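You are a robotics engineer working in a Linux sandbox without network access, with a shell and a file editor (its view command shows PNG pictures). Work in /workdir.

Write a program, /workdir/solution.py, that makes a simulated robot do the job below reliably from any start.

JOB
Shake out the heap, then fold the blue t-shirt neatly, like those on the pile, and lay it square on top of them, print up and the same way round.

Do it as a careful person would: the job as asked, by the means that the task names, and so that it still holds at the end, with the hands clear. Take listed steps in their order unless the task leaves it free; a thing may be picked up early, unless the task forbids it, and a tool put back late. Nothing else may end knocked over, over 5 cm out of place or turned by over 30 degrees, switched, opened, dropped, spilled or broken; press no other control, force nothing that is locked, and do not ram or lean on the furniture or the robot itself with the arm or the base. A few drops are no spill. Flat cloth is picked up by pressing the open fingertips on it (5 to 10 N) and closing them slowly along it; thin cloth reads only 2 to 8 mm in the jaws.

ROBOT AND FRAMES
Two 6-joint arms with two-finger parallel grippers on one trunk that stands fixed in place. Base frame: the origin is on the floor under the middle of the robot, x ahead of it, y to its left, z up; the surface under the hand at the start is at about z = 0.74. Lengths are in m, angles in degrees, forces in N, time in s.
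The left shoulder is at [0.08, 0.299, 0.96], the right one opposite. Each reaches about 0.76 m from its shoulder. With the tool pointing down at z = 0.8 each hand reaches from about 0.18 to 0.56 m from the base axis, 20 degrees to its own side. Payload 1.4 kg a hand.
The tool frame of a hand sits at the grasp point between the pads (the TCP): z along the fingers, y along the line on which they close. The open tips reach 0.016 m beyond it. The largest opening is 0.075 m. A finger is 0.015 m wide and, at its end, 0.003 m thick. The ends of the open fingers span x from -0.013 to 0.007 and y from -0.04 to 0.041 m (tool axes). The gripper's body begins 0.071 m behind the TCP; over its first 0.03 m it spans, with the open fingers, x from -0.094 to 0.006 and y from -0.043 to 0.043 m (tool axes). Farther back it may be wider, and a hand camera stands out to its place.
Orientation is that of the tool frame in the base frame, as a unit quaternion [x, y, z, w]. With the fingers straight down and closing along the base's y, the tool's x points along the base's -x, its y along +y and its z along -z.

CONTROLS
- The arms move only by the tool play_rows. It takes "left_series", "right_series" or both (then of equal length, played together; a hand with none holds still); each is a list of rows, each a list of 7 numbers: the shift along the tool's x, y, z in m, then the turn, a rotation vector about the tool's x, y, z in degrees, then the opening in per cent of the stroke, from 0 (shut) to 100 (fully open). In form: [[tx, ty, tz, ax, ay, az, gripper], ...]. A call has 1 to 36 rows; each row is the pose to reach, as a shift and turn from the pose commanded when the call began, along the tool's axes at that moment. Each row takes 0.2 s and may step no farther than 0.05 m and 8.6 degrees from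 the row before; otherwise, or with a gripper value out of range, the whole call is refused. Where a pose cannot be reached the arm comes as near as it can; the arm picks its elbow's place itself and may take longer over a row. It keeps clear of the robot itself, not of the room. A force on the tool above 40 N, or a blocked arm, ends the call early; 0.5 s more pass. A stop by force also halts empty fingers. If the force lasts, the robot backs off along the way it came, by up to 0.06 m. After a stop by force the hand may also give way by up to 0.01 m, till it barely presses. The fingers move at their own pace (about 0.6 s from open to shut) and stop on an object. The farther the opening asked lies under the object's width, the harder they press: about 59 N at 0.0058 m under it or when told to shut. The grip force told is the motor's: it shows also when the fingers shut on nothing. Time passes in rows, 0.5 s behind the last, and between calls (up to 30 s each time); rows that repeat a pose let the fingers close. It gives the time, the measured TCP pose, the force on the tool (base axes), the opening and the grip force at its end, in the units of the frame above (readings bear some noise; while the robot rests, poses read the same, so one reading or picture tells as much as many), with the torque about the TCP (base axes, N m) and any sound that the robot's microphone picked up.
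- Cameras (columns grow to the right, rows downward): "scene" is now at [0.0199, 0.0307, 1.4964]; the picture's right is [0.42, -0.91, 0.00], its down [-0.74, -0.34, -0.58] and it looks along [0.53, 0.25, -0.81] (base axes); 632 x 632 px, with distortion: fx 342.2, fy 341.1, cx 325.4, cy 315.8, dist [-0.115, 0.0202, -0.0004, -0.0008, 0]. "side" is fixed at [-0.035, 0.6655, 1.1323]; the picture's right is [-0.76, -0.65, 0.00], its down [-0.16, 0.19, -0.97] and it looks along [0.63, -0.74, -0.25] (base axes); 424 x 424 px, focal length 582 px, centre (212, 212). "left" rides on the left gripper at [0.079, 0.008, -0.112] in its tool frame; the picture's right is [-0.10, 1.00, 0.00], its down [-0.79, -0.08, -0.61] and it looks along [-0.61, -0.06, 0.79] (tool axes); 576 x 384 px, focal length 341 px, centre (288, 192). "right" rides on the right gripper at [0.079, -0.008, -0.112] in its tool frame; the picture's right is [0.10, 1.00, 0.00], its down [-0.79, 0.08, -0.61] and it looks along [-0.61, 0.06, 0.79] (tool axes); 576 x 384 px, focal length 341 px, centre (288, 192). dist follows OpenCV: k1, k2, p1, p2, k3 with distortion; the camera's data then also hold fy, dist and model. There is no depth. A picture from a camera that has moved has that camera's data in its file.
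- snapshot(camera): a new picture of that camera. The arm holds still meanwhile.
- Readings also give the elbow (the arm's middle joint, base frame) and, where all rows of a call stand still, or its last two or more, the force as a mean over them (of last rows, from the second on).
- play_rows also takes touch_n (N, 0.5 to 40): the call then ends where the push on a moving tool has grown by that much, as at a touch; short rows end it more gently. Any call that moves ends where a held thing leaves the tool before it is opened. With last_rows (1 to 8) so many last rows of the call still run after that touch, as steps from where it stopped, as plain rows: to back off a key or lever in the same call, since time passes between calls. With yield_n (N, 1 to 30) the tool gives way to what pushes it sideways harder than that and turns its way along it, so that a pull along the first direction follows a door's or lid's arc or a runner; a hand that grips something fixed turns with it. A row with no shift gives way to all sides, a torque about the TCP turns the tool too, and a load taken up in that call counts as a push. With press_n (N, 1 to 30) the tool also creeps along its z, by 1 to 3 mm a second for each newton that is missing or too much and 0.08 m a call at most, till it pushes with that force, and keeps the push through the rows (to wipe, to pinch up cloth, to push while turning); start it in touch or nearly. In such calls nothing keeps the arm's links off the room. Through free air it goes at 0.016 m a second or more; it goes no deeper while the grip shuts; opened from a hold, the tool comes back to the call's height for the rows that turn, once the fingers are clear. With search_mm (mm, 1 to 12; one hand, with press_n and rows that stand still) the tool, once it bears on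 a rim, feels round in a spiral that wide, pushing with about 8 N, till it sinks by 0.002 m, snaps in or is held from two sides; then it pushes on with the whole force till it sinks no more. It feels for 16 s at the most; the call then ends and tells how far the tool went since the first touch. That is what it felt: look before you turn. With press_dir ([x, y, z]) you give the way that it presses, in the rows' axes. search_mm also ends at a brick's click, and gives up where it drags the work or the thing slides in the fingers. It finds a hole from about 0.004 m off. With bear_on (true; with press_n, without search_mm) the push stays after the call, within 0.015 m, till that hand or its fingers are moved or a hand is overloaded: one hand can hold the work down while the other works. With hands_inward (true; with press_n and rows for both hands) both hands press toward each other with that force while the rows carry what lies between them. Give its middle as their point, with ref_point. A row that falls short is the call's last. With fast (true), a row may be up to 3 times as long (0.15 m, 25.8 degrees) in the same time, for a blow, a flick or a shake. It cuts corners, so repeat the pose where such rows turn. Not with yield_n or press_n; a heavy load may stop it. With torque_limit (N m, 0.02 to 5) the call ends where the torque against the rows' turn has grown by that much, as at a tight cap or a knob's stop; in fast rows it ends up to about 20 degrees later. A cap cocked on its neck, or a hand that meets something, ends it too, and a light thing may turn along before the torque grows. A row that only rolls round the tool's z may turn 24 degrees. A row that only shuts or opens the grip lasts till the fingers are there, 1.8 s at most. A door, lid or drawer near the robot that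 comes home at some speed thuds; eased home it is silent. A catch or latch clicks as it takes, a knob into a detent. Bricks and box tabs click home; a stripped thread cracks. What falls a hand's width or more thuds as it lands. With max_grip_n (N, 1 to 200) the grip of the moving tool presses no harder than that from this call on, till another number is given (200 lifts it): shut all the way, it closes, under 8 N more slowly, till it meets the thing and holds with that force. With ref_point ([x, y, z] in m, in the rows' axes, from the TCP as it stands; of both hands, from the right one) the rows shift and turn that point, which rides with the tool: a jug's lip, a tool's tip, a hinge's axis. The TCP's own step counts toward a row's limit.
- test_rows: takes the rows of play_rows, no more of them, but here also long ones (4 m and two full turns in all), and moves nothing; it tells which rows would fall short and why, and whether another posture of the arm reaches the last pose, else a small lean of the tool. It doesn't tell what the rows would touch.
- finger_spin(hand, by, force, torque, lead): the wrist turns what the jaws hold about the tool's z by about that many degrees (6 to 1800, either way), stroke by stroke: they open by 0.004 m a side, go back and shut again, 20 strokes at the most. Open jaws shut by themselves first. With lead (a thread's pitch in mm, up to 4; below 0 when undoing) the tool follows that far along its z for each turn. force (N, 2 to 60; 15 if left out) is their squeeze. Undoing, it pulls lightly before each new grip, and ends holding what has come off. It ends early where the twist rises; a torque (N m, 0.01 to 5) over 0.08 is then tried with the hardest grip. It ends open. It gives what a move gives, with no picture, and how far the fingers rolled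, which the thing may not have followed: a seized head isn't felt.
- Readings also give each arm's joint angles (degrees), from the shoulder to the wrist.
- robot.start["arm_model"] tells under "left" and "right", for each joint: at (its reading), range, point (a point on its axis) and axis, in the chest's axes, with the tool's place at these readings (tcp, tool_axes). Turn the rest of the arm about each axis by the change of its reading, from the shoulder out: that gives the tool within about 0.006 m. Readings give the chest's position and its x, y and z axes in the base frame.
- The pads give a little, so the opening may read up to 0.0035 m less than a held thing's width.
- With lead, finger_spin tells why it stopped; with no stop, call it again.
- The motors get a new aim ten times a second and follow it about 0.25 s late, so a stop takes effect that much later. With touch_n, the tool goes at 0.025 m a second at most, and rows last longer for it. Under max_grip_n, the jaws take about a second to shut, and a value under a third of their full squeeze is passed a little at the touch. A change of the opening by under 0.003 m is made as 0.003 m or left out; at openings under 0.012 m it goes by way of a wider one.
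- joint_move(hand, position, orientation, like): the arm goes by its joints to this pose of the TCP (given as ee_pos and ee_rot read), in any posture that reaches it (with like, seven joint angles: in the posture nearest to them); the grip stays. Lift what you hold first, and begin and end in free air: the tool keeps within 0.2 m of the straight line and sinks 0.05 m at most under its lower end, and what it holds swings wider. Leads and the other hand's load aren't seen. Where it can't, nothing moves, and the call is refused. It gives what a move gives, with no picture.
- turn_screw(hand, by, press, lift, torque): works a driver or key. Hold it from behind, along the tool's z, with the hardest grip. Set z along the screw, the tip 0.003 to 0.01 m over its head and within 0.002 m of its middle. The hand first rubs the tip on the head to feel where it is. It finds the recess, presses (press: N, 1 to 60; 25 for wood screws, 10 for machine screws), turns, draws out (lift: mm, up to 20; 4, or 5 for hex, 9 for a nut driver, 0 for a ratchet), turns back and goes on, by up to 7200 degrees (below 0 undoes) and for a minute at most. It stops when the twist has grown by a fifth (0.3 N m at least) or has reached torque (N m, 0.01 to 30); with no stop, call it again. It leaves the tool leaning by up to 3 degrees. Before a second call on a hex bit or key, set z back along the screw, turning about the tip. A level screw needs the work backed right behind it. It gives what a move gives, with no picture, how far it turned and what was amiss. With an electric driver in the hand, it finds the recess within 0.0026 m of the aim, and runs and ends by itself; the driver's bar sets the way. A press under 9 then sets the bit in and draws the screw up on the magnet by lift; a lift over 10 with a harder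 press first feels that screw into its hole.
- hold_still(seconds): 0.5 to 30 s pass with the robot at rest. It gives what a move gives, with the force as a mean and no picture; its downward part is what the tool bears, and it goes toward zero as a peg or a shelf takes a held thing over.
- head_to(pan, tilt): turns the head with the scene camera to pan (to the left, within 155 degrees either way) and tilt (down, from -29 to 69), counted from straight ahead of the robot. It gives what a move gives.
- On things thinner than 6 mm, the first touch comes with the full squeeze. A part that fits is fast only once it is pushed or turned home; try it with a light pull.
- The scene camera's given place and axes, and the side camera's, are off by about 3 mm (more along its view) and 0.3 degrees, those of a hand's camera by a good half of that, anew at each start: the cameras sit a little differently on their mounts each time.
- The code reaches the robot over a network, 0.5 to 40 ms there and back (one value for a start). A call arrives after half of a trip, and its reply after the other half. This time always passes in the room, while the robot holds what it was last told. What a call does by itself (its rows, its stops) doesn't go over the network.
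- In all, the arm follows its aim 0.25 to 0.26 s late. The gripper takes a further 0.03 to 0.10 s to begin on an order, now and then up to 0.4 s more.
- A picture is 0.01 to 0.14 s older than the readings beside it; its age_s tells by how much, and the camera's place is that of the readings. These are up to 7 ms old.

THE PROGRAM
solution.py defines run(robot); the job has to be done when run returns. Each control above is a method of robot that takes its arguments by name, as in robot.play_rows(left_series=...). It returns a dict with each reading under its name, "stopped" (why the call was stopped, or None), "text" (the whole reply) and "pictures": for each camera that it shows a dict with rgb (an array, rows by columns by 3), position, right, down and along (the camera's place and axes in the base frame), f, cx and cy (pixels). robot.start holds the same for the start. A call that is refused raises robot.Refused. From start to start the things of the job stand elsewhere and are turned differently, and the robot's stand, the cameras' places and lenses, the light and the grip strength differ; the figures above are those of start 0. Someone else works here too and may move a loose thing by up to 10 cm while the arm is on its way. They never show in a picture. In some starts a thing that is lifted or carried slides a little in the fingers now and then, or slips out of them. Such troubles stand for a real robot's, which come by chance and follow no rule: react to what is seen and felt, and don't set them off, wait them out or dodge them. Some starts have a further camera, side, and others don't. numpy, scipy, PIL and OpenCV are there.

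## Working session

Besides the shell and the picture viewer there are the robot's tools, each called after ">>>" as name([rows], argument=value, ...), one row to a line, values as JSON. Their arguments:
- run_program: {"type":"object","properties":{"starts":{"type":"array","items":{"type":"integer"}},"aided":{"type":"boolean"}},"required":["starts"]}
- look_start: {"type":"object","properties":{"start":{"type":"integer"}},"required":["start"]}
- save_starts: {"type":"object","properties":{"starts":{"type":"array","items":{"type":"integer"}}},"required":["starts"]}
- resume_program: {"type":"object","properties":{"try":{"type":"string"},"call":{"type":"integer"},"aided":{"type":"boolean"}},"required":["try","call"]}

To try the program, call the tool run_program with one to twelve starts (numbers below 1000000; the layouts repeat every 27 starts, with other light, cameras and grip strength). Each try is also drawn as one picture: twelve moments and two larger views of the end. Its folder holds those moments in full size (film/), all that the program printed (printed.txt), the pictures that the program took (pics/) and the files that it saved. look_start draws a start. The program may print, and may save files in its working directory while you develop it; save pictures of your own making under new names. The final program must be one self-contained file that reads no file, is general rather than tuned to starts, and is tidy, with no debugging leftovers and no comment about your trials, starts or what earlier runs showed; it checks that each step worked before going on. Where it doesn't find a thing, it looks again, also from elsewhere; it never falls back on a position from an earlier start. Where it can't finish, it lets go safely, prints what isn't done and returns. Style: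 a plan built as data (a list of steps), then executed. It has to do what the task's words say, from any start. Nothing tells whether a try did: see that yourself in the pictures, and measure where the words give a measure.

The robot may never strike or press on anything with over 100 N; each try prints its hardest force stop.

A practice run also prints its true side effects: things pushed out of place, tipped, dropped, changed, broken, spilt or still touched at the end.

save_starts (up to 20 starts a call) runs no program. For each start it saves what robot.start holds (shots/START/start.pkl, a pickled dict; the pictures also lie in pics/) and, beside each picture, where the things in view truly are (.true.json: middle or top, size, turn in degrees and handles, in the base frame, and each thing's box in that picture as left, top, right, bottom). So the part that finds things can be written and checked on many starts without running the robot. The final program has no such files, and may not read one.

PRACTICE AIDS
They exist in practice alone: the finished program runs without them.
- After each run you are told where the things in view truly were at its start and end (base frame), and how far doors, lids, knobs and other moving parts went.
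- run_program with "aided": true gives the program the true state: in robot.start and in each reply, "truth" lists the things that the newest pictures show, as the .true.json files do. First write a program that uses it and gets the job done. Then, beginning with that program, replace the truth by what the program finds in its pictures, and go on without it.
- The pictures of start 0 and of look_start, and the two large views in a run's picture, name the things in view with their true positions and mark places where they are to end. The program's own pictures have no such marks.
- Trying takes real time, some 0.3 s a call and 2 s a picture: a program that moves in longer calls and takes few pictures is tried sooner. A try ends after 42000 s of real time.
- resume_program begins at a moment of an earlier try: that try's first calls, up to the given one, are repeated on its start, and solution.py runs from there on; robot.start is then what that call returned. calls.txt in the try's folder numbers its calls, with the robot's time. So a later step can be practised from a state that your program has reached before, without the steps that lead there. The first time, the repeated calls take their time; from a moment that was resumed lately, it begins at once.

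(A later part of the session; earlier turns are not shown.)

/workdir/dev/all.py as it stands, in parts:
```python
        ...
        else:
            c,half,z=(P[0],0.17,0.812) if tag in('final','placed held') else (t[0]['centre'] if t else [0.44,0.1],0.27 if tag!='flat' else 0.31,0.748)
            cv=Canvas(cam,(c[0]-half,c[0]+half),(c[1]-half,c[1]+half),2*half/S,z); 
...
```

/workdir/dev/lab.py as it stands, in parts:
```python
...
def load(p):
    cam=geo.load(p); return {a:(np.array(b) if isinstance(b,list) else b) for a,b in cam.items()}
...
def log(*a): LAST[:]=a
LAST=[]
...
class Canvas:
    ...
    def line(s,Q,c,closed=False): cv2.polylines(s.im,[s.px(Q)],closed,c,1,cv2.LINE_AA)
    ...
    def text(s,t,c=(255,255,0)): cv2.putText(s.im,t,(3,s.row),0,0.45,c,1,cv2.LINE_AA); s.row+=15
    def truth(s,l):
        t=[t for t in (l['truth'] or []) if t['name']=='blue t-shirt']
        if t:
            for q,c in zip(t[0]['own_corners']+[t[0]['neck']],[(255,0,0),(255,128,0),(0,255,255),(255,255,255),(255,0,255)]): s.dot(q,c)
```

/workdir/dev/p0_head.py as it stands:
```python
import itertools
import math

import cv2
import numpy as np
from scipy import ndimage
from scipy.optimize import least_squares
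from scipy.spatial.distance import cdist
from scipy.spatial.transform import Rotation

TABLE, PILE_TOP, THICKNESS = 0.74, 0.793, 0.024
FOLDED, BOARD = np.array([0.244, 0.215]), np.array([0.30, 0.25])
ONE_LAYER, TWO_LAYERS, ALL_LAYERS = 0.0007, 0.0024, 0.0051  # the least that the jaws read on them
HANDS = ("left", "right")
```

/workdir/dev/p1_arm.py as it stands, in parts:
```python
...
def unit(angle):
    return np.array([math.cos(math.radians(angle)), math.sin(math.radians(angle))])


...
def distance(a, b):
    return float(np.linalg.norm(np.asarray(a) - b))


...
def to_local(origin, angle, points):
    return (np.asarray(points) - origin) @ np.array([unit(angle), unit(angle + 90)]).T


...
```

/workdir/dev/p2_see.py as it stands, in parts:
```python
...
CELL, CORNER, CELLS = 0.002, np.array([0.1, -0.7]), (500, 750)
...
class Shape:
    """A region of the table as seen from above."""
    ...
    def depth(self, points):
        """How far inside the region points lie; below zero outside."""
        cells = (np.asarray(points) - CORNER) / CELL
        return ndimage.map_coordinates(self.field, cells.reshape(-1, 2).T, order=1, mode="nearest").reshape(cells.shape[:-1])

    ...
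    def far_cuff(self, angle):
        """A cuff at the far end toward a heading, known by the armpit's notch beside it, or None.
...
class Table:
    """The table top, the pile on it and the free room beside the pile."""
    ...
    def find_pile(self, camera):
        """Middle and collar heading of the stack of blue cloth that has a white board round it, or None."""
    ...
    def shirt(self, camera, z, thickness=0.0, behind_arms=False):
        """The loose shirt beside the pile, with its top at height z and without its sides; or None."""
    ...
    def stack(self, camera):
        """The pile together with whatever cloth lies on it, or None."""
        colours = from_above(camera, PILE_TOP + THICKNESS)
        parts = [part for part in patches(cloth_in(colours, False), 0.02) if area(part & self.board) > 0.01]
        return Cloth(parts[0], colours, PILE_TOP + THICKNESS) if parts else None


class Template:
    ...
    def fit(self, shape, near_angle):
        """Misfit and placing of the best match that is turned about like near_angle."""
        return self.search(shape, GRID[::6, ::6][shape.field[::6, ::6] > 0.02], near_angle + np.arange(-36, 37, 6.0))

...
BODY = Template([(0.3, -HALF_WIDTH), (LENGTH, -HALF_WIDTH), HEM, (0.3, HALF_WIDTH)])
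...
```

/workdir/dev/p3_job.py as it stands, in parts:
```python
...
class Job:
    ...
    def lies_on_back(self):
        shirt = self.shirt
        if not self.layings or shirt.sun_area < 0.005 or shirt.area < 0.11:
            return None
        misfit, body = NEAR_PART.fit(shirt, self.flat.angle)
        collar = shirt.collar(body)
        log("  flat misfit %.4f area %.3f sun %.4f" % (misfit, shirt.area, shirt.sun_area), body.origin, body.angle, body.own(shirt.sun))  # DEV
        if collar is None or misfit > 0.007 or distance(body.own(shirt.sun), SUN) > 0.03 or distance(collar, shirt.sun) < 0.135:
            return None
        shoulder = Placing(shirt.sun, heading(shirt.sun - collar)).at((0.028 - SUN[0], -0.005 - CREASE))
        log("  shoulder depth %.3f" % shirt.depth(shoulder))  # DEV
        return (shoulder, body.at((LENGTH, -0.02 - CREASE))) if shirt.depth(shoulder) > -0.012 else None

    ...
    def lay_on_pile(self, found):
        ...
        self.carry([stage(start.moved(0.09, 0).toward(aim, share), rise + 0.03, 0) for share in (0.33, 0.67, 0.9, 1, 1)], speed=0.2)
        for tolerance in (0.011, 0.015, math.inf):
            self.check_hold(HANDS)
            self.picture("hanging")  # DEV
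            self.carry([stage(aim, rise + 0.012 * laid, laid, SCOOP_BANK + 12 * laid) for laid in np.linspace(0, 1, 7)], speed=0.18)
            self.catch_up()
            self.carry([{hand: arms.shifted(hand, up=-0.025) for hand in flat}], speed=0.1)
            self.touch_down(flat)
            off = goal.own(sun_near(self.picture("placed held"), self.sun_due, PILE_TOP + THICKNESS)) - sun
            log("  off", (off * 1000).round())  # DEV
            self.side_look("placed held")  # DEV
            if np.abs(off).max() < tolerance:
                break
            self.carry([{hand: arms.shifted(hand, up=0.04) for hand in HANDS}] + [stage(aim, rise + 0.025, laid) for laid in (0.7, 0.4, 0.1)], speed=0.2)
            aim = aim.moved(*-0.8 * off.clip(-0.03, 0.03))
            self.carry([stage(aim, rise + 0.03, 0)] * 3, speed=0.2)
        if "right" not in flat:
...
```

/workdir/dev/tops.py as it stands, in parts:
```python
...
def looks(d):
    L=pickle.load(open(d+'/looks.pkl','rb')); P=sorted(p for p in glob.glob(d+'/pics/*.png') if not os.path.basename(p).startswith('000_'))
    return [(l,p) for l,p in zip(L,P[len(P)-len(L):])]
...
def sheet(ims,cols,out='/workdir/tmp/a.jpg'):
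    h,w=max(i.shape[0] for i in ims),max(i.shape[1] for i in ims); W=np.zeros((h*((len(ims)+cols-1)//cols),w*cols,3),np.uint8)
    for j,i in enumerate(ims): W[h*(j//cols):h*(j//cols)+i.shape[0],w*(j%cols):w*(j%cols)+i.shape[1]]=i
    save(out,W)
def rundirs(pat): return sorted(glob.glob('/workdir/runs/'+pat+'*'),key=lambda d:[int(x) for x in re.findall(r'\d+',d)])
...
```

View /workdir/tmp/a.jpg

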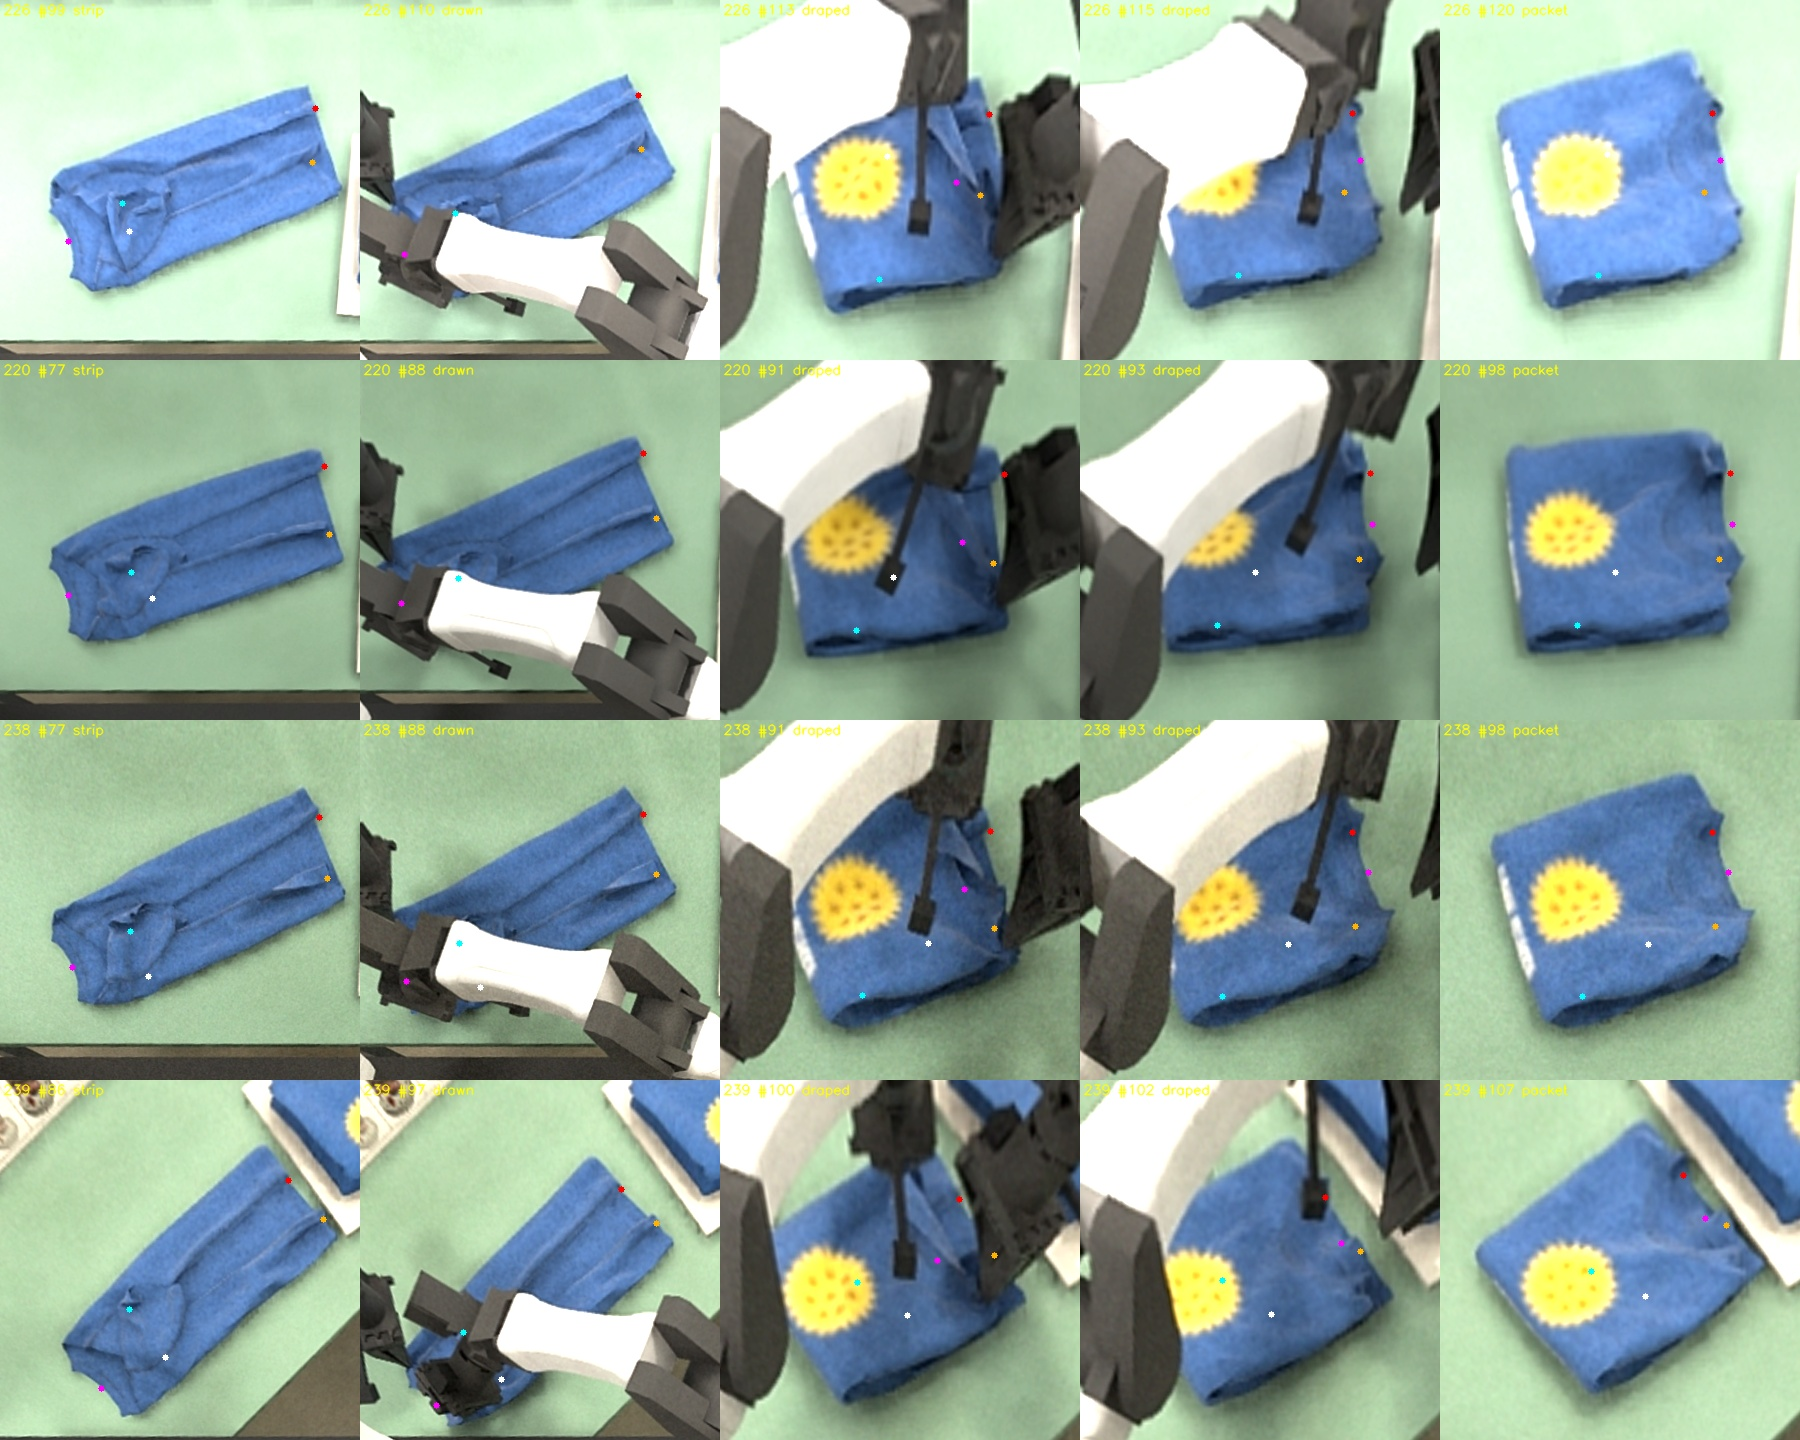

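```bash
cd /workdir && sed -i "s/0.27 if tag!='flat' else 0.31/0.33 if tag in('laid','line') else 0.27 if tag!='flat' else 0.31/" dev/all.py && S=200 C=9 python3 dev/all.py 042 "laid,flat" 217 229 235 240; for s in 217 229 235 240; do echo == $s; grep -E "cuff score|body misfit|span|LOOK laid|TROUBLE" runs/042_start$s/log.txt | cut -c1-60 | sed 's/{.*//' | tr '\n' ';' | sed 's/  */ /g' | sed 's/; #/\n#/g'; echo; done
```

```text
== 217
 #14 LOOK laid ; span 0.435 slack 0.005
#32 LOOK laid ; cuff score 0.0186 [0.496 0.08 ] -1; span 0.432 slack 0.002;TROUBLE stopped in row 13 (right hand): the held thing left 
#53 LOOK laid ; span 0.430 slack 0.007
#71 LOOK laid ; cuff score 0.0317 [0.518 0.218] -1; span 0.327 slack 0.000
#80 LOOK laid ; body misfit 0.0077 area 0.088 [0.541 0.093] -14.05; cuff score 0.0058 [0.578 0.262] 1; span 0.450 slack 0.004
#98 LOOK laid ; body misfit 0.0057 area 0.099 [0.477 0.216] 19.75; cuff score 0.0053 [0.53 0.066] -1; span 0.460 slack 0.001
#115 LOOK laid ; body misfit 0.0073 area 0.082 [0.451 0.262] 32.75; cuff score 0.0197 [0.49 0.088] -1; span 0.467 slack 0.000
#132 LOOK laid ; body misfit 0.0038 area 0.125 [0.598 0.167] -2.0;
== 229
 #14 LOOK laid ; span 0.439 slack 0.011
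#32 LOOK laid ; cuff score 0.0075 [0.486 0.182] 1; span 0.314 slack 0.001
#49 LOOK laid ; cuff score 0.0047 [0.562 0.018] 1; span 0.479 slack 0.008
#67 LOOK laid ; cuff score 0.0153 [0.416 0.204] -1; span 0.440 slack 0.004
#85 LOOK laid ; cuff score 0.0282 [0.424 0.364] -1; span 0.350 slack 0.012
#95 LOOK laid ; body misfit 0.0057 area 0.087 [0.47 0.22] 20.05; cuff score 0.0091 [0.524 0.058] 1; span 0.400 slack 0.008
#105 LOOK laid ; cuff score 0.0089 [0.534 0.134] -1; span 0.442 slack 0.001
#122 LOOK laid ; body misfit 0.0082 area 0.082 [0.413 0.31 ] 46.0; cuff score 0.0320 [0.504 0.166] -1; span 0.444 slack 0.004
#140 LOOK laid ; cuff score 0.0154 [0.474 0.196] -1;
== 235
 #14 LOOK laid 
#23 LOOK laid ; span 0.283 slack 0.000
#40 LOOK laid ; cuff score 0.0251 [0.5 0.126] 1; span 0.453 slack 0.000
#57 LOOK laid ; cuff score 0.0200 [0.434 0.25 ] -1; span 0.284 slack 0.000
#66 LOOK laid ; cuff score 0.0180 [0.48 0.284] 1; span 0.447 slack 0.004
#84 LOOK laid ; body misfit 0.0022 area 0.119 [0.576 0.19 ] -2.0;TROUBLE stopped in row 6 (right hand): the force on the tool; cuff score 0.0075 [0.568 0.022] 1; span 0.402 slack 0.013
#110 LOOK laid ; cuff score 0.0180 [0.522 0.074] -1; span 0.427 slack 0.000
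#127 LOOK laid ; body misfit 0.0091 area 0.091 [0.421 0.138] -47.05; cuff score 0.0320 [0.538 0.244] 1; span 0.481 slack 0.005
#145 LOOK laid ; body misfit 0.0078 area 0.098 [0.523 0.129] -18.125; cuff score 0.0315 [0.562 0.302] -1;
== 240
 #14 LOOK laid ; span 0.286 slack 0.001
#31 LOOK laid ; cuff score 0.0053 [0.516 0.018] -1; span 0.457 slack 0.000
#48 LOOK laid ; cuff score 0.0116 [0.5 0.098] -1; span 0.451 slack 0.009
#66 LOOK laid ; body misfit 0.0064 area 0.105 [0.466 0.175] 21.0; cuff score 0.0050 [0.516 0.022] 1; span 0.437 slack 0.000
#83 LOOK laid ; body misfit 0.0059 area 0.089 [0.447 0.217] 27.05; cuff score 0.0051 [0.518 0.072] 1; span 0.455 slack 0.013
#101 LOOK laid ; body misfit 0.0064 area 0.107 [0.472 0.18 ] 22.625; cuff score 0.0048 [0.528 0.028] 1; span 0.448 slack 0.001
#118 LOOK laid ; cuff score 0.0049 [0.524 0.09 ] 1; span 0.453 slack 0.002
#135 LOOK laid ; body misfit 0.0078 area 0.100 [0.525 0.23 ] 11.625; cuff score 0.0290 [0.55 0.06] 1;
```

View /workdir/tmp/a.jpg

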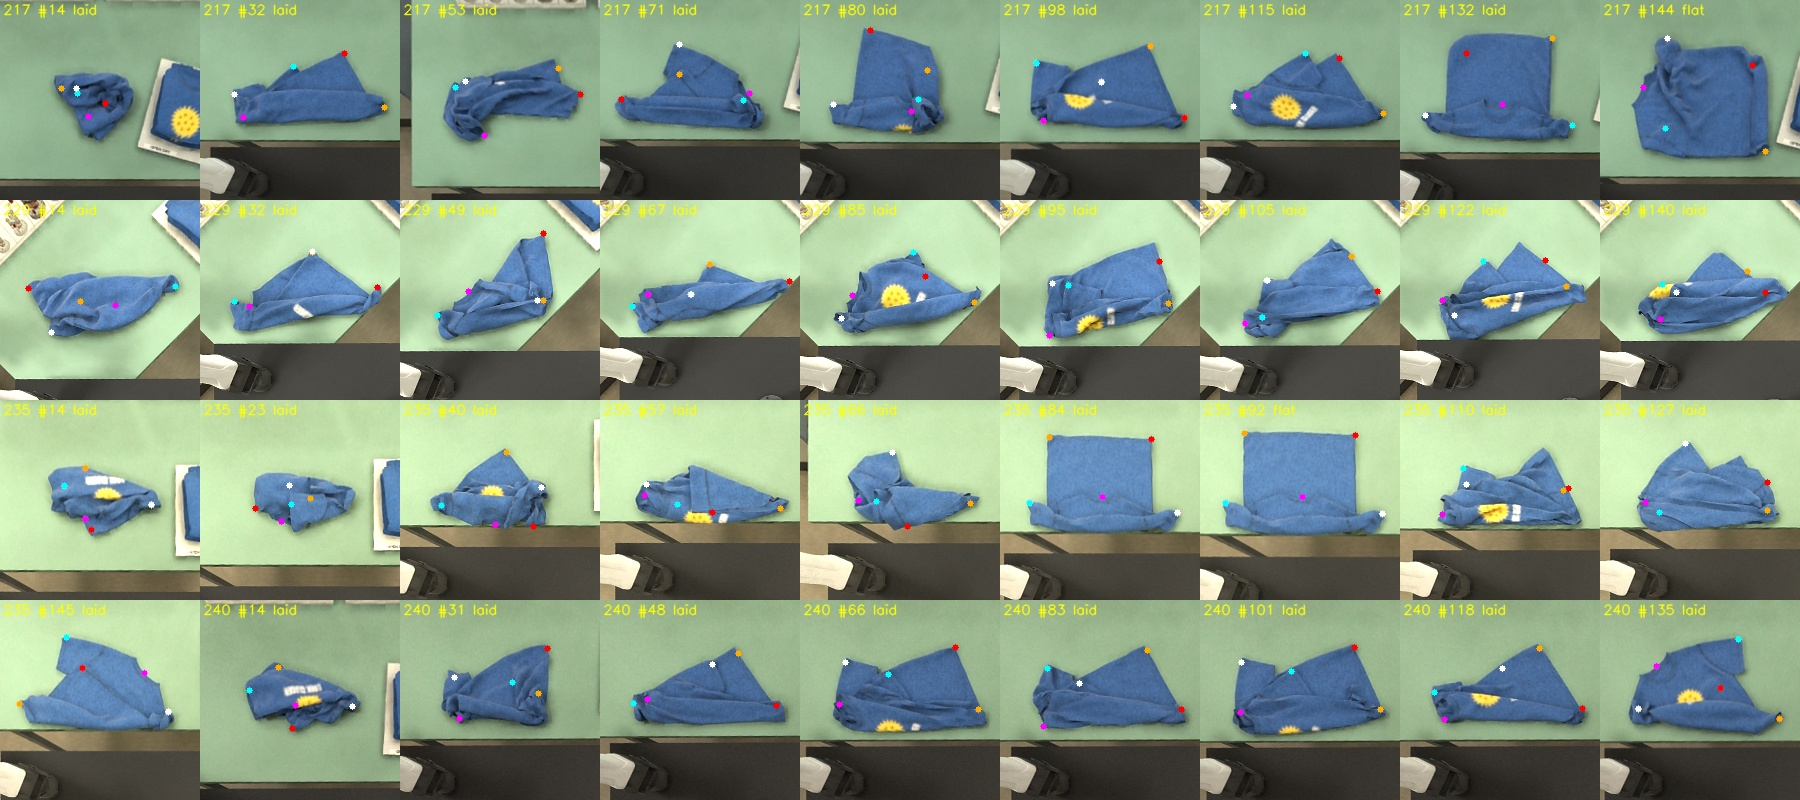

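```bash
cd /workdir && grep -A32 "STEP swing" runs/042_start235/log.txt | cut -c1-170 | head -40; grep -n "def hem_grips" -A22 dev/p3_020_old.py dev/p3_028_old.py | cut -c1-200 | head -70; ls keep | tr '\n' ' '; cat dev/tops.py | head -40
```

```text
STEP swing it out flat t 174.0
  grips {'left': array([0.562, 0.342]), 'right': array([0.552, 0.038])} {'left': array([0.557, 0.342, 0.723, 4.783, 8.   , 0.   ]), 'right': array([ 0.544,  0.032,  0.717
  #85 t=176.8 real=1743 rows=10
      l [0.557 0.342 0.79 ] y5 t8 b0 err=[ 0 -2 10] F=[2 0 3] w=37.8
      r [0.544 0.032 0.79 ] y34 t26 b0 err=[ 4  3 11] F=[2 1 2] w=37.5
  #86 LOOK sight {'centre': [0.365, 0.188, 0.748], 'top_z': 0.779, 'own_corners': [[0.566, 0.02, 0.742], [0.574, 0.357, 0.753], [0.356, 0.422, 0.741], [0.321, -0.065, 0.7
  located [5. 2. 2.] [ 0.4 -0.3  0.7] cost 6 [162]
  #87 LOOK sight {'centre': [0.365, 0.188, 0.748], 'top_z': 0.779, 'own_corners': [[0.566, 0.02, 0.742], [0.574, 0.357, 0.753], [0.356, 0.422, 0.741], [0.321, -0.065, 0.7
  located [-4.  3. -2.] [ 2.9  0.3 -2.7] cost 9 [178]
  grips {'left': array([0.562, 0.342]), 'right': array([0.552, 0.038])} {'left': array([0.552, 0.339, 0.722, 4.783, 8.   , 0.   ]), 'right': array([ 0.548,  0.029,  0.719
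  #88 t=178.6 real=1750 rows=7 STOP=stopped in row 6 (right hand): the force on the tool passed its limit at 40 N (the readings are from after the stop); the commanded po
      l [0.552 0.339 0.75 ] y5 t8 b0 err=[ 1  0 -8] F=[0 0 0] w=37.8
      r [0.548 0.029 0.75 ] y34 t26 b0 err=[ 5  5 -1] F=[6 5 0] w=37.5
      TEXT ['stops so far: 1, the hardest at 40 N', 'stopped in row 6 (right hand): the force on the tool passed its limit at 40 N (the readings are from after the stop);
TROUBLE stopped in row 6 (right hand): the force on the tool passed its limit at 40 N (the readings are from after the stop); the commanded pose is now the measured one
  #89 t=180.9 real=1760 rows=9
      l [0.17  0.55  0.965] y60 t5 b0 err=[2 2 9] F=[-3 -3 -4] w=37.8
      r [ 0.17  -0.55   0.965] y-60 t5 b0 err=[-2 -9  0] F=[-3  0 -2] w=37.5
      TEXT ['stops so far: 1, the hardest at 40 N']
  #90 joint_move 181.7
  #91 joint_move 182.4
  #92 LOOK flat {'centre': [0.365, 0.188, 0.748], 'top_z': 0.779, 'own_corners': [[0.567, 0.019, 0.742], [0.572, 0.362, 0.752], [0.356, 0.422, 0.741], [0.321, -0.065, 0.7
  grips {'left': array([0.276, 0.286])} {'left': array([  0.269,   0.286,   0.732,  -3.708, -13.   ,   0.   ])} 0.496
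STEP spread the shirt t 182.4
  cuff score 0.0075 [0.568 0.022] 1
  grips {'left': array([0.56 , 0.188])} {'left': array([  0.552,   0.189,   0.722, -12.626,   8.   ,   0.   ])} 0.035
  grips {'left': array([0.56 , 0.188])} {'left': array([  0.552,   0.189,   0.722, -12.626,   8.   ,   0.   ])} 0.035
  #93 t=184.6 real=1763 rows=7
      l [0.552 0.189 0.81 ] y-13 t8 b0 err=[ 4 -5  8] F=[-6  0 -1] w=37.8
      TEXT ['stops so far: 1, the hardest at 40 N']
  #94 t=187.5 real=1778 rows=7
      l [0.552 0.189 0.722] y-13 t8 b0 err=[ 3 -4 20] F=[-4  1  6] w=3.2
      TEXT ['stops so far: 1, the hardest at 40 N']
dev/p3_020_old.py:286:    def hem_grips(self, tolerance):
dev/p3_020_old.py-287-        """Points in the corners of the hem, or None."""
dev/p3_020_old.py-288-        shirt = self.shirt
dev/p3_020_old.py-289-        if self.hem_toward is None or shirt.area < 0.08:
dev/p3_020_old.py-290-            return None
dev/p3_020_old.py-291-        misfit, body = BODY.fit(shirt, self.hem_toward)
dev/p3_020_old.py-292-        log("  body misfit %.4f area %.3f" % (misfit, shirt.area), body.at((LENGTH, 0)), body.angle)  # DEV
dev/p3_020_old.py-293-        tips = {hand: shirt.tip_near(body.at((LENGTH, side * HALF_WIDTH))) for hand, side in zip(HANDS, (1, -1))}
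dev/p3_020_old.py-294-        return self.reachable(tips) if misfit < tolerance else None
dev/p3_020_old.py-295-
dev/p3_020_old.py-296-    def reachable(self, tips):
dev/p3_020_old.py-297-        points = {hand: self.spot(hand, tip) for hand, tip in tips.items()}
dev/p3_020_old.py-298-        return points if all(distance(tips[hand], points[hand]) < 0.025 for hand in tips) and self.grips(points) else None
dev/p3_020_old.py-299-
dev/p3_020_old.py-300-    def cuff_grips(self):
dev/p3_020_old.py-301-        """Points at the ends of the two sleeves, when one shows at the far end and the other was just let go; or None."""
dev/p3_020_old.py-302-        cuff = self.hem_toward == self.spreading.angle - 90 and self.shirt.far_cuff(self.hem_toward)
dev/p3_020_old.py-303-        if not cuff:
dev/p3_020_old.py-304-            return None
dev/p3_020_old.py-305-        ends = (self.let_go_at[0], cuff[0]) if cuff[1] > 0 else (cuff[0], self.let_go_at[1])
dev/p3_020_old.py-306-        return self.reachable({hand: self.shirt.tip_near(end + 0.2 * (end - np.mean(ends, axis=0))) for hand, end in zip(HANDS, ends)})
dev/p3_020_old.py-307-
dev/p3_020_old.py-308-    def loose_end(self):
--
dev/p3_028_old.py:337:    def hem_grips(self, tolerance):
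dev/p3_028_old.py-338-        """Points in the corners of the hem, or None."""
dev/p3_028_old.py-339-        shirt = self.shirt
dev/p3_028_old.py-340-        if self.hem_toward is None or shirt.area < 0.08:
dev/p3_028_old.py-341-            return None
dev/p3_028_old.py-342-        misfit, body = BODY.fit(shirt, self.hem_toward)
dev/p3_028_old.py-343-        log("  body misfit %.4f area %.3f" % (misfit, shirt.area), body.at((LENGTH, 0)), body.angle)  # DEV
dev/p3_028_old.py-344-        tips = {hand: shirt.tip_near(body.at((LENGTH, SIDE[hand] * HALF_WIDTH))) for hand in HANDS}
dev/p3_028_old.py-345-        return self.reachable(tips) if misfit < tolerance else None
dev/p3_028_old.py-346-
dev/p3_028_old.py-347-    def cuff_grips(self):
dev/p3_028_old.py-348-        """Points at the ends of the two sleeves, when one shows at the far end and the other was just let go; or None."""
dev/p3_028_old.py-349-        cuff = self.hem_toward == self.spreading.angle - 90 and self.shirt.far_cuff(self.hem_toward)
dev/p3_028_old.py-350-        if not cuff:
dev/p3_028_old.py-351-            return None
dev/p3_028_old.py-352-        ends = (self.let_go_at[0], cuff[0]) if cuff[1] > 0 else (cuff[0], self.let_go_at[1])
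dev/p3_028_old.py-353-        points = self.reachable({hand: self.shirt.tip_near(end + 0.2 * (end - np.mean(ends, axis=0))) for hand, end in zip(HANDS, ends)})
dev/p3_028_old.py-354-        return points if points and distance(*points.values()) > 0.3 else None
dev/p3_028_old.py-355-
dev/p3_028_old.py-356-    def loose_end(self):
dev/p3_028_old.py-357-        """Where to take the shirt next: the end that hung lowest, if that is in reach."""
dev/p3_028_old.py-358-        turns = (-90, 0, 90) if self.hem_toward == self.spreading.angle - 90 else (0, -90, 90) if self.hem_toward is None else (60, -60)
dev/p3_028_old.py-359-        points = next(filter(None, (self.reachable({"left": self.shirt.tip_toward(self.spreading.angle + turn)}) for turn in turns)), None)
017_start0 017_start1 017_start10 017_start11 017_start13 017_start2 017_start3 017_start4 017_start5 017_start6 017_start7 017_start8 018_start0 019_start0 020_start0 021_start0 022_start0 023_start0 024_start0 025_start0 026_start0 027_start108 027_start109 027_start110 027_start111 027_start112 027_start113 027_start114 027_start116 027_start121 027_start123 027_start124 027_start129 028_start135 028_start136 028_start137 028_start138 028_start139 028_start141 028_start142 028_start143 028_start144 028_start148 028_start151 028_start158 035_start164 035_start168 035_start174 035_start175 035_start176 035_start177 035_start179 035_start180 035_start181 035_start182 035_start185 035_start187 040_start189 040_start190 040_start192 040_start193 040_start194 040_start197 040_start198 040_start199 040_start200 040_start204 040_start210 040_start214 042_start215 042_start217 042_start220 042_start224 042_start226 042_start229 042_start231 042_start235 042_start238 042_start239 042_start240 042_start241 survey import sys,glob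,pickle,os,re
sys.path.insert(0,'/workdir/dev')
from geo import *
def looks(d):
    L=pickle.load(open(d+'/looks.pkl','rb')); P=sorted(p for p in glob.glob(d+'/pics/*.png') if not os.path.basename(p).startswith('000_'))
    return [(l,p) for l,p in zip(L,P[len(P)-len(L):])]
def tile(d,l,p,res=0.0024,xr=(0.14,0.86),yr=(-0.22,0.62),marks=True):
    im=top(load(p),xr=xr,yr=yr,res=res,grid=False,z=0.745)
    px=lambda q:(int((yr[1]-q[1])/res),int((xr[1]-q[0])/res))
    t=[t for t in (l['truth'] or []) if t['name']=='blue t-shirt']
    if t and marks and 'own_corners' in t[0]:
        for q,c in zip(t[0]['own_corners']+[t[0]['neck']],[(255,0,0),(255,128,0),(0,255,255),(255,255,255),(255,0,255)]): cv2.circle(im,px(q),3,c,-1)
    cv2.putText(im,f"{d.split('start')[-1]} #{l['n']} {l['tag']}",(3,14),0,0.5,(255,255,0),1,cv2.LINE_AA)
    return im
def sheet(ims,cols,out='/workdir/tmp/a.jpg'):
    h,w=max(i.shape[0] for i in ims),max(i.shape[1] for i in ims); W=np.zeros((h*((len(ims)+cols-1)//cols),w*cols,3),np.uint8)
    for j,i in enumerate(ims): W[h*(j//cols):h*(j//cols)+i.shape[0],w*(j%cols):w*(j%cols)+i.shape[1]]=i
    save(out,W)
def rundirs(pat): return sorted(glob.glob('/workdir/runs/'+pat+'*'),key=lambda d:[int(x) for x in re.findall(r'\d+',d)])
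if __name__=='__main__':
    res=float(sys.argv[4]) if len(sys.argv)>4 else 0.0028
    ims=[tile(d,l,p,res) for d in rundirs(sys.argv[1]) for l,p in looks(d) if re.fullmatch(sys.argv[2],l['tag']) and 'scene' in p]
    sheet(ims,int(sys.argv[3]))
```

```bash
cd /workdir && for d in runs/0[2-4]*_start*; do h=$(grep -o "hardest at [0-9]* N" $d/log.txt | tail -1); [ -n "$h" ] && echo $d $h; done | tr '\n' ';'; echo; cat dev/geo.py | head -30; cat dev/lab.py | head -40
```

```text
runs/024_start0 hardest at 40 N;runs/025_start0 hardest at 40 N;runs/035_start164 hardest at 40 N;runs/035_start175 hardest at 40 N;runs/035_start179 hardest at 40 N;runs/035_start182 hardest at 52 N;runs/037_start181 hardest at 40 N;runs/040_start194 hardest at 40 N;runs/040_start197 hardest at 40 N;runs/040_start198 hardest at 44 N;runs/040_start210 hardest at 40 N;runs/040_start214 hardest at 40 N;runs/042_start235 hardest at 40 N;
import numpy as np, cv2, json, pickle
from scipy.spatial.transform import Rotation as Rot
def project(cam, P):
    P=np.asarray(P,float); d=P-np.asarray(cam['position'])
    z=d@np.asarray(cam['along']); x=d@np.asarray(cam['right'])/z; y=d@np.asarray(cam['down'])/z
    if cam.get('dist') is not None:
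        k1,k2,p1,p2,k3=cam['dist']; r2=x*x+y*y; r2=np.minimum(r2,4)
        s=1+k1*r2+k2*r2**2+k3*r2**3
        x,y=x*s+2*p1*x*y+p2*(r2+2*x*x), y*s+p1*(r2+2*y*y)+2*p2*x*y
    u=cam['f']*x+cam['cx']; v=cam.get('fy',cam['f'])*y+cam['cy']
    u=np.where(z>0.01,u,-1e4)
    return np.stack([u,v],-1)
def top(cam,z=0.74,xr=(0.1,1.2),yr=(-0.8,0.9),res=0.002,grid=True):
    xs=np.arange(xr[1],xr[0],-res); ys=np.arange(yr[1],yr[0],-res)
    X,Y=np.meshgrid(xs,ys,indexing='ij')
    uv=project(cam,np.stack([X,Y,np.full_like(X,z)],-1)).astype(np.float32)
    im=cv2.remap(cam['rgb'],uv[...,0],uv[...,1],cv2.INTER_CUBIC)
    if grid:
        for x in np.arange(np.ceil(xr[0]*10)/10,xr[1],0.1):
            r=int(round((xr[1]-x)/res)); cv2.putText(im,f'{x:.1f}',(0,r),0,0.4,(255,0,0))
            for y in np.arange(np.ceil(yr[0]*10)/10,yr[1],0.1):
                c=int(round((yr[1]-y)/res)); cv2.circle(im,(c,r),1,(255,0,0),-1)
        for y in np.arange(np.ceil(yr[0]*10)/10,yr[1],0.1):
            c=int(round((yr[1]-y)/res)); cv2.putText(im,f'{y:.1f}',(c-10,12),0,0.4,(255,0,0))
    return im
def load(path):
    cam=json.load(open(path.replace('.png','.json'))); cam['rgb']=cv2.imread(path)[...,::-1].copy(); return cam
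def save(path,im): cv2.imwrite(path,im[...,::-1])
import sys,time; sys.path.insert(0,'/workdir/dev')
from tops import looks,sheet,rundirs,glob,pickle,os,re
import geo
def load(p):
    cam=geo.load(p); return {a:(np.array(b) if isinstance(b,list) else b) for a,b in cam.items()}
exec(''.join(open('/workdir/dev/'+f).read() for f in ('p0_head.py','p1_arm.py','p2_see.py')))
def log(*a): LAST[:]=a
LAST=[]
np.set_printoptions(precision=3,suppress=True,linewidth=200)
class Canvas:
    def __init__(s,cam,xr=(0.14,0.86),yr=(-0.22,0.62),res=0.0026,z=0.744,text=''):
        s.im=geo.top(cam,xr=xr,yr=yr,res=res,grid=False,z=z); s.xr,s.yr,s.res=xr,yr,res; s.row=14
        if text: s.text(text)
    def px(s,q): q=np.asarray(q); return np.stack([(s.yr[1]-q[...,1])/s.res,(s.xr[1]-q[...,0])/s.res],-1).round().astype(np.int32)
    def line(s,Q,c,closed=False): cv2.polylines(s.im,[s.px(Q)],closed,c,1,cv2.LINE_AA)
    def dot(s,q,c,r=3): cv2.circle(s.im,tuple(map(int,s.px(np.asarray(q)[:2]))),r,c,-1)
    def text(s,t,c=(255,255,0)): cv2.putText(s.im,t,(3,s.row),0,0.45,c,1,cv2.LINE_AA); s.row+=15
    def truth(s,l):
        t=[t for t in (l['truth'] or []) if t['name']=='blue t-shirt']
        if t:
            for q,c in zip(t[0]['own_corners']+[t[0]['neck']],[(255,0,0),(255,128,0),(0,255,255),(255,255,255),(255,0,255)]): s.dot(q,c)
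```

```bash
cd /workdir && cat > dev/slant.py <<'E'
exec(open('/workdir/dev/lab.py').read())
rows=[]
for run in ('027','028','035','040','042'):
  for d in rundirs(run):
    try: L=looks(d)
    except Exception: continue
    if not L: continue
    logtxt=open(d+'/log.txt').read().split('\n'); moves=pickle.load(open(d+'/moves.pkl','rb'))
    ang=float([l for l in logtxt if 'station' in l][0].split()[3]); table=None; prev=None
    for l,p in L:
        if l['tag']=='survey':
            try: table=Table(load(p))
            except Trouble: pass
        if l['tag']=='laid' and prev=='held':
            cam=load(p); s=table.shirt(cam,TABLE)
            t=[t for t in (l['truth'] or []) if t['name']=='blue t-shirt']
            if s and t:
                s=table.shirt(cam,TABLE+0.0007/s.area) if s.area>0.068 else table.shirt(cam,TABLE+THICKNESS,THICKNESS)
                m=[m for m in moves if m['n']<l['n'] and len(m['rows'][0])==2 and all(m['rows'][-1][h][6]==0 for h in HANDS)][-1]
                ends=[np.array(m['r'][h+'_ee_pos'])[:2] for h in HANDS]
                rows.append(dict(d=d,l=l,p=p,mask=np.packbits(s.mask),ang=ang-90,ends=ends,own=np.array(t[0]['own_corners'])[:,:2]))
        prev=l['tag']
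pickle.dump(rows,open('/workdir/tmp/laid.pkl','wb')); print(len(rows))
E
python3 dev/slant.py; cat > dev/slant2.py <<'E'
exec(open('/workdir/dev/lab.py').read())
rows=pickle.load(open('/workdir/tmp/laid.pkl','rb')); ims=[]; n=dict(hem=0,cuff=0,slant=0,other=0)
for r in rows:
    s=Shape(np.unpackbits(r['mask']).reshape(CELLS)>0)
    mis=BODY.fit(s,r['ang'])[0] if s.area>0.08 else 1
    if mis<0.0052: n['hem']+=1; continue
    far=s.outline[np.argmax(s.outline@unit(r['ang']))]; best=None
    for k,end in enumerate(r['ends']):
        e=s.outline[np.argmax(s.outline@unit(r['ang']+(1-2*k)*100))]
        gap=np.abs(s.depth(np.linspace(far,e,20))).mean(); L=distance(far,e)
        err=min(max(distance(r['own'][0],a),distance(r['own'][1],b)) for a,b in((far,e),(e,far)))
        if 0.27<L<0.40 and gap<0.012 and (best is None or gap<best[0]): best=(gap,L,err,e,k)
    s.far_cuff(r['ang']); cs=float(LAST[0].split()[-1])
    if best:
        n['slant']+=1; c=s.points.mean(0)
        cv=Canvas(load(r['p']),(c[0]-0.22,c[0]+0.3),(c[1]-0.32,c[1]+0.32),0.0032); cv.truth(r['l']); cv.line([far,best[3]],(0,255,0))
        cv.text('%s g%.0f L%.0f e%.0f'%(r['d'][-3:],best[0]*1e3,best[1]*1e3,best[2]*1e3)); cv.text('a%.0f c%.0f'%(s.area*1e3,cs*1e3)); ims.append((best[1],cv.im))
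    else: n['other']+=1
print(n); sheet([i for _,i in sorted(ims,key=lambda x:x[0])],9)
E
python3 dev/slant2.py
```

```text
190
{'hem': 64, 'cuff': 0, 'slant': 36, 'other': 90}
```

View /workdir/tmp/a.jpg

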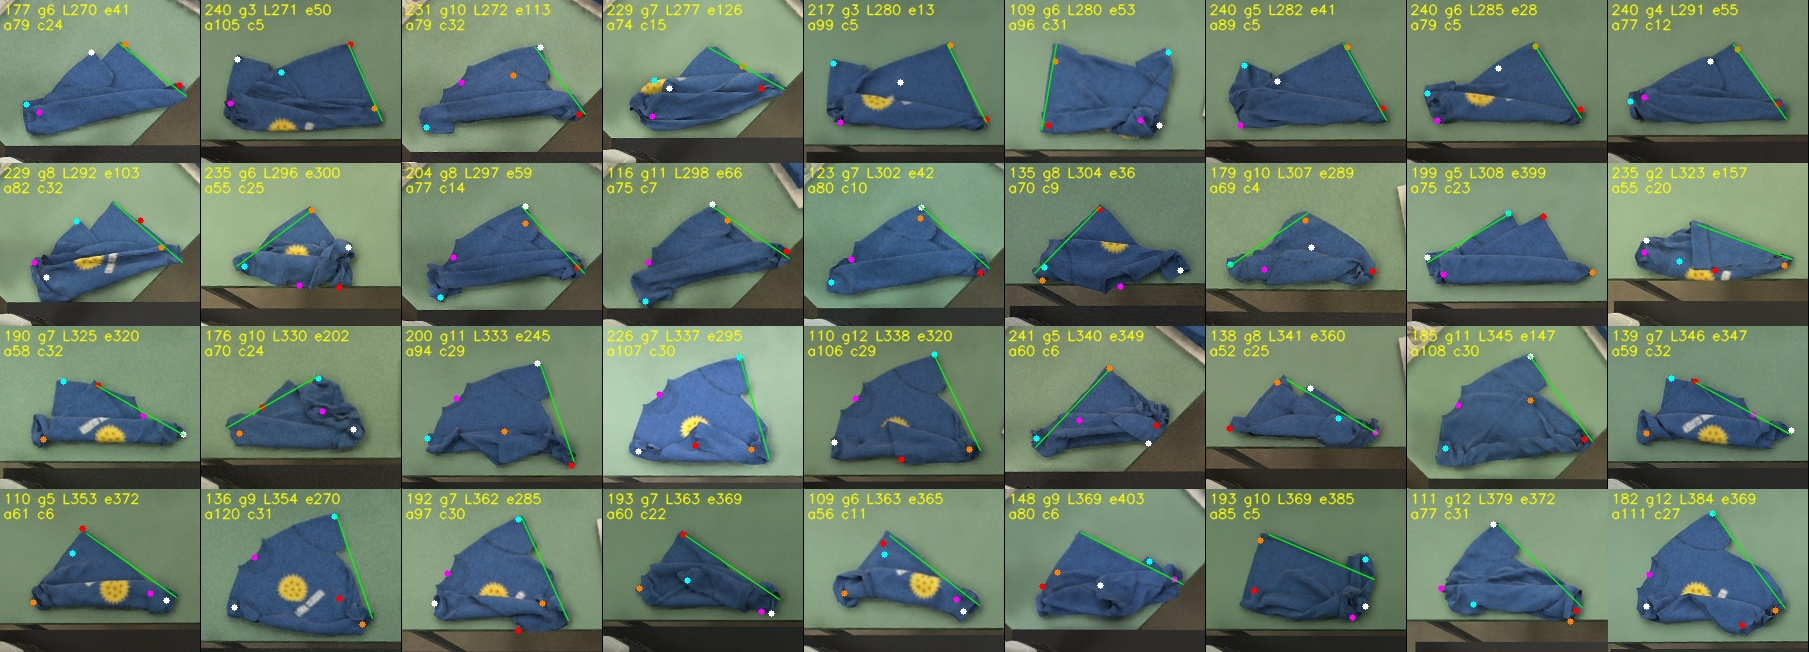

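```bash
cd /workdir && for d in runs/040_start* runs/042_start*; do echo $d $(grep -B3 "LOOK scooped" $d/log.txt | grep -oE "w=[0-9.]*|LOOK" | tr '\n' ' '); done; python3 - <<'E'
import pickle,glob,numpy as np
for d in sorted(glob.glob('/workdir/runs/0[1-4]*_start*')):
    try: L=pickle.load(open(d+'/looks.pkl','rb'))
    except Exception: continue
    prev=None
    for l in L:
        p=[t for t in (l['truth'] or []) if t['name']=='shirt board']
        if p:
            c=np.array(p[0]['centre'])
            if prev is not None and np.linalg.norm(c-prev)>0.01: print(d,l['n'],l['tag'],(c-prev).round(3))
            prev=c
E
S=300 C=6 python3 dev/all.py 042 "scooped" 224 231 241
```

```text
runs/040_start189
runs/040_start190
runs/040_start192 w=6.8 w=8.1 LOOK
runs/040_start193
runs/040_start194 w=6.5 w=6.5 LOOK
runs/040_start197 w=6.1 w=6.6 LOOK
runs/040_start198
runs/040_start199
runs/040_start200 w=8.8 w=6.4 LOOK
runs/040_start204 w=6.6 w=4.2 LOOK w=6.7 w=7.2 LOOK
runs/040_start210 w=4.7 w=6.8 LOOK w=5.3 w=6.8 LOOK
runs/040_start214 w=5.0 w=6.1 LOOK w=5.0 w=6.8 LOOK
runs/042_start215 w=7.0 w=6.5 LOOK
runs/042_start217
runs/042_start220 w=7.0 w=7.6 LOOK
runs/042_start224 w=4.6 w=6.5 LOOK w=6.8 w=7.2 LOOK
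runs/042_start226
runs/042_start229
runs/042_start231 w=7.9 w=4.7 LOOK w=7.9 w=6.8 LOOK
runs/042_start235
runs/042_start238 w=7.0 w=7.0 LOOK
runs/042_start239 w=7.0 w=6.8 LOOK
runs/042_start240
runs/042_start241 w=5.0 w=6.4 LOOK w=5.0 w=6.2 LOOK
```

View /workdir/tmp/a.jpg

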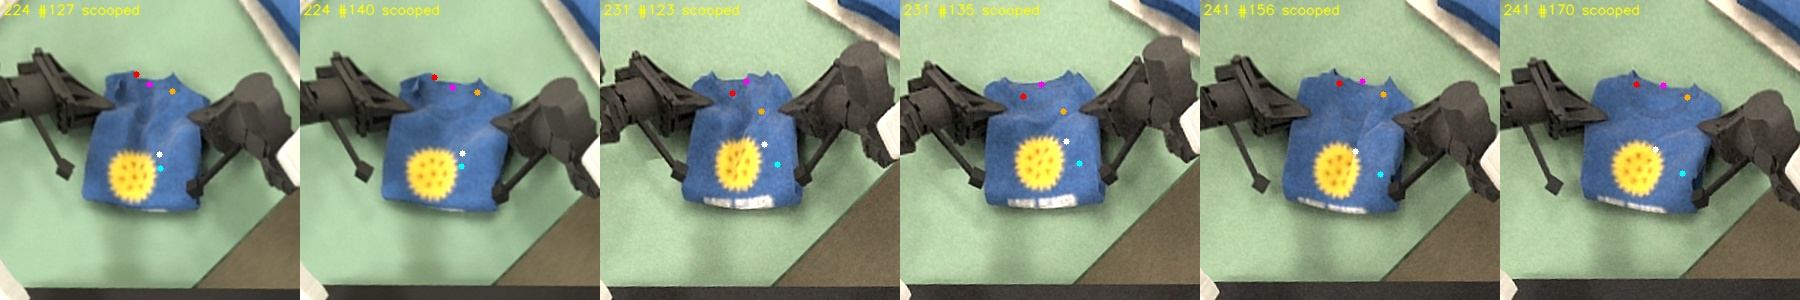

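```bash
cd /workdir && cp dev/p3_job.py dev/p3_042_old.py && cat > dev/stackcheck.py <<'E'
exec(open('/workdir/dev/lab.py').read())
for arg in sys.argv[1:]:
    base,*more=arg.split('+'); d='/workdir/runs/'+base; L=looks(d)
    if not any(l['tag']=='placed held' for l,p in L): continue
    table=Table(load([p for l,p in L if l['tag']=='survey'][-1]))
    n=[l['n'] for l,p in L if l['tag']=='placed held'][0]
    view=load([p for l,p in L if l['tag'] in('packet','final') and l['n']<n][-1]); table.pile=table.find_pile(view) or table.pile; bare=table.stack(view)
    for l,p in [(l,p) for l,p in L if l['n']>n]+[x for m in more for x in looks('/workdir/runs/'+m)]:
        if l['tag']!='final' or 'scene' not in p: continue
        s=table.stack(load(p)); added=s.outline[bare.depth(s.outline)<-0.006]; o=to_local(*table.pile,added)
        print(p.split('/')[-3],l['n'],'front %.0f back %.0f left %.0f right %.0f'%tuple(1000*(np.array([o[:,0].max(),-o[:,0].min(),o[:,1].max(),-o[:,1].min()])-FOLDED.repeat(2)/2)),'sun %.4f'%s.sun_area,to_local(*table.pile,s.sun))
E
python3 dev/stackcheck.py 042_start215 042_start220 042_start224 042_start238 042_start241 042_start231+043_start231+046_start231 042_start239+044_start239+045_start239 040_start192 040_start194 040_start197 040_start200 040_start204 040_start210 040_start214+041_start214
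```

```text
042_start215 166 front -1 back -14 left -24 right 1 sun 0.0065 [-0.039 -0.002]
042_start220 136 front -2 back -14 left 7 right -1 sun 0.0059 [-0.054  0.003]
042_start224 159 front -14 back -4 left -37 right 27 sun 0.0061 [-0.063  0.008]
042_start238 136 front -9 back -13 left 11 right 1 sun 0.0059 [-0.044  0.007]
042_start241 197 front 2 back -18 left -7 right 17 sun 0.0050 [-0.047  0.014]
042_start231 155 front 7 back -18 left -10 right 18 sun 0.0043 [-0.041 -0.003]
043_start231 16 front 7 back -16 left -10 right 11 sun 0.0043 [-0.041 -0.003]
043_start231 28 front 2 back -12 left -15 right 11 sun 0.0053 [-0.045 -0.014]
046_start231 15 front 4 back -15 left -10 right 13 sun 0.0048 [-0.043 -0.006]
046_start231 28 front 1 back -12 left -15 right 12 sun 0.0050 [-0.046 -0.008]
042_start239 141 front 12 back -25 left 4 right 12 sun 0.0067 [-0.063 -0.002]
044_start239 16 front 6 back -25 left 5 right 6 sun 0.0066 [-0.061 -0.002]
044_start239 28 front -4 back -20 left 1 right 13 sun 0.0057 [-0.065 -0.011]
045_start239 15 front 7 back -23 left 4 right 10 sun 0.0068 [-0.063 -0.003]
045_start239 28 front 2 back -23 left 4 right 10 sun 0.0068 [-0.063 -0.003]
040_start192 166 front -11 back -11 left 4 right 3 sun 0.0063 [-0.042 -0.002]
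040_start194 169 front -10 back -12 left 5 right -3 sun 0.0061 [-0.05   0.007]
040_start197 167 front 4 back -0 left 13 right -9 sun 0.0060 [-0.055  0.01 ]
040_start200 154 front -1 back -19 left 13 right 7 sun 0.0063 [-0.033 -0.002]
040_start204 159 front 5 back -2 left 99 right -53 sun 0.0045 [-0.019  0.058]
040_start210 236 front -5 back -25 left 18 right -11 sun 0.0064 [-0.045  0.013]
040_start214 165 front -16 back 3 left -5 right 16 sun 0.0051 [-0.043  0.014]
041_start214 29 front -12 back 4 left -52 right 8 sun 0.0050 [-0.049  0.014]
```

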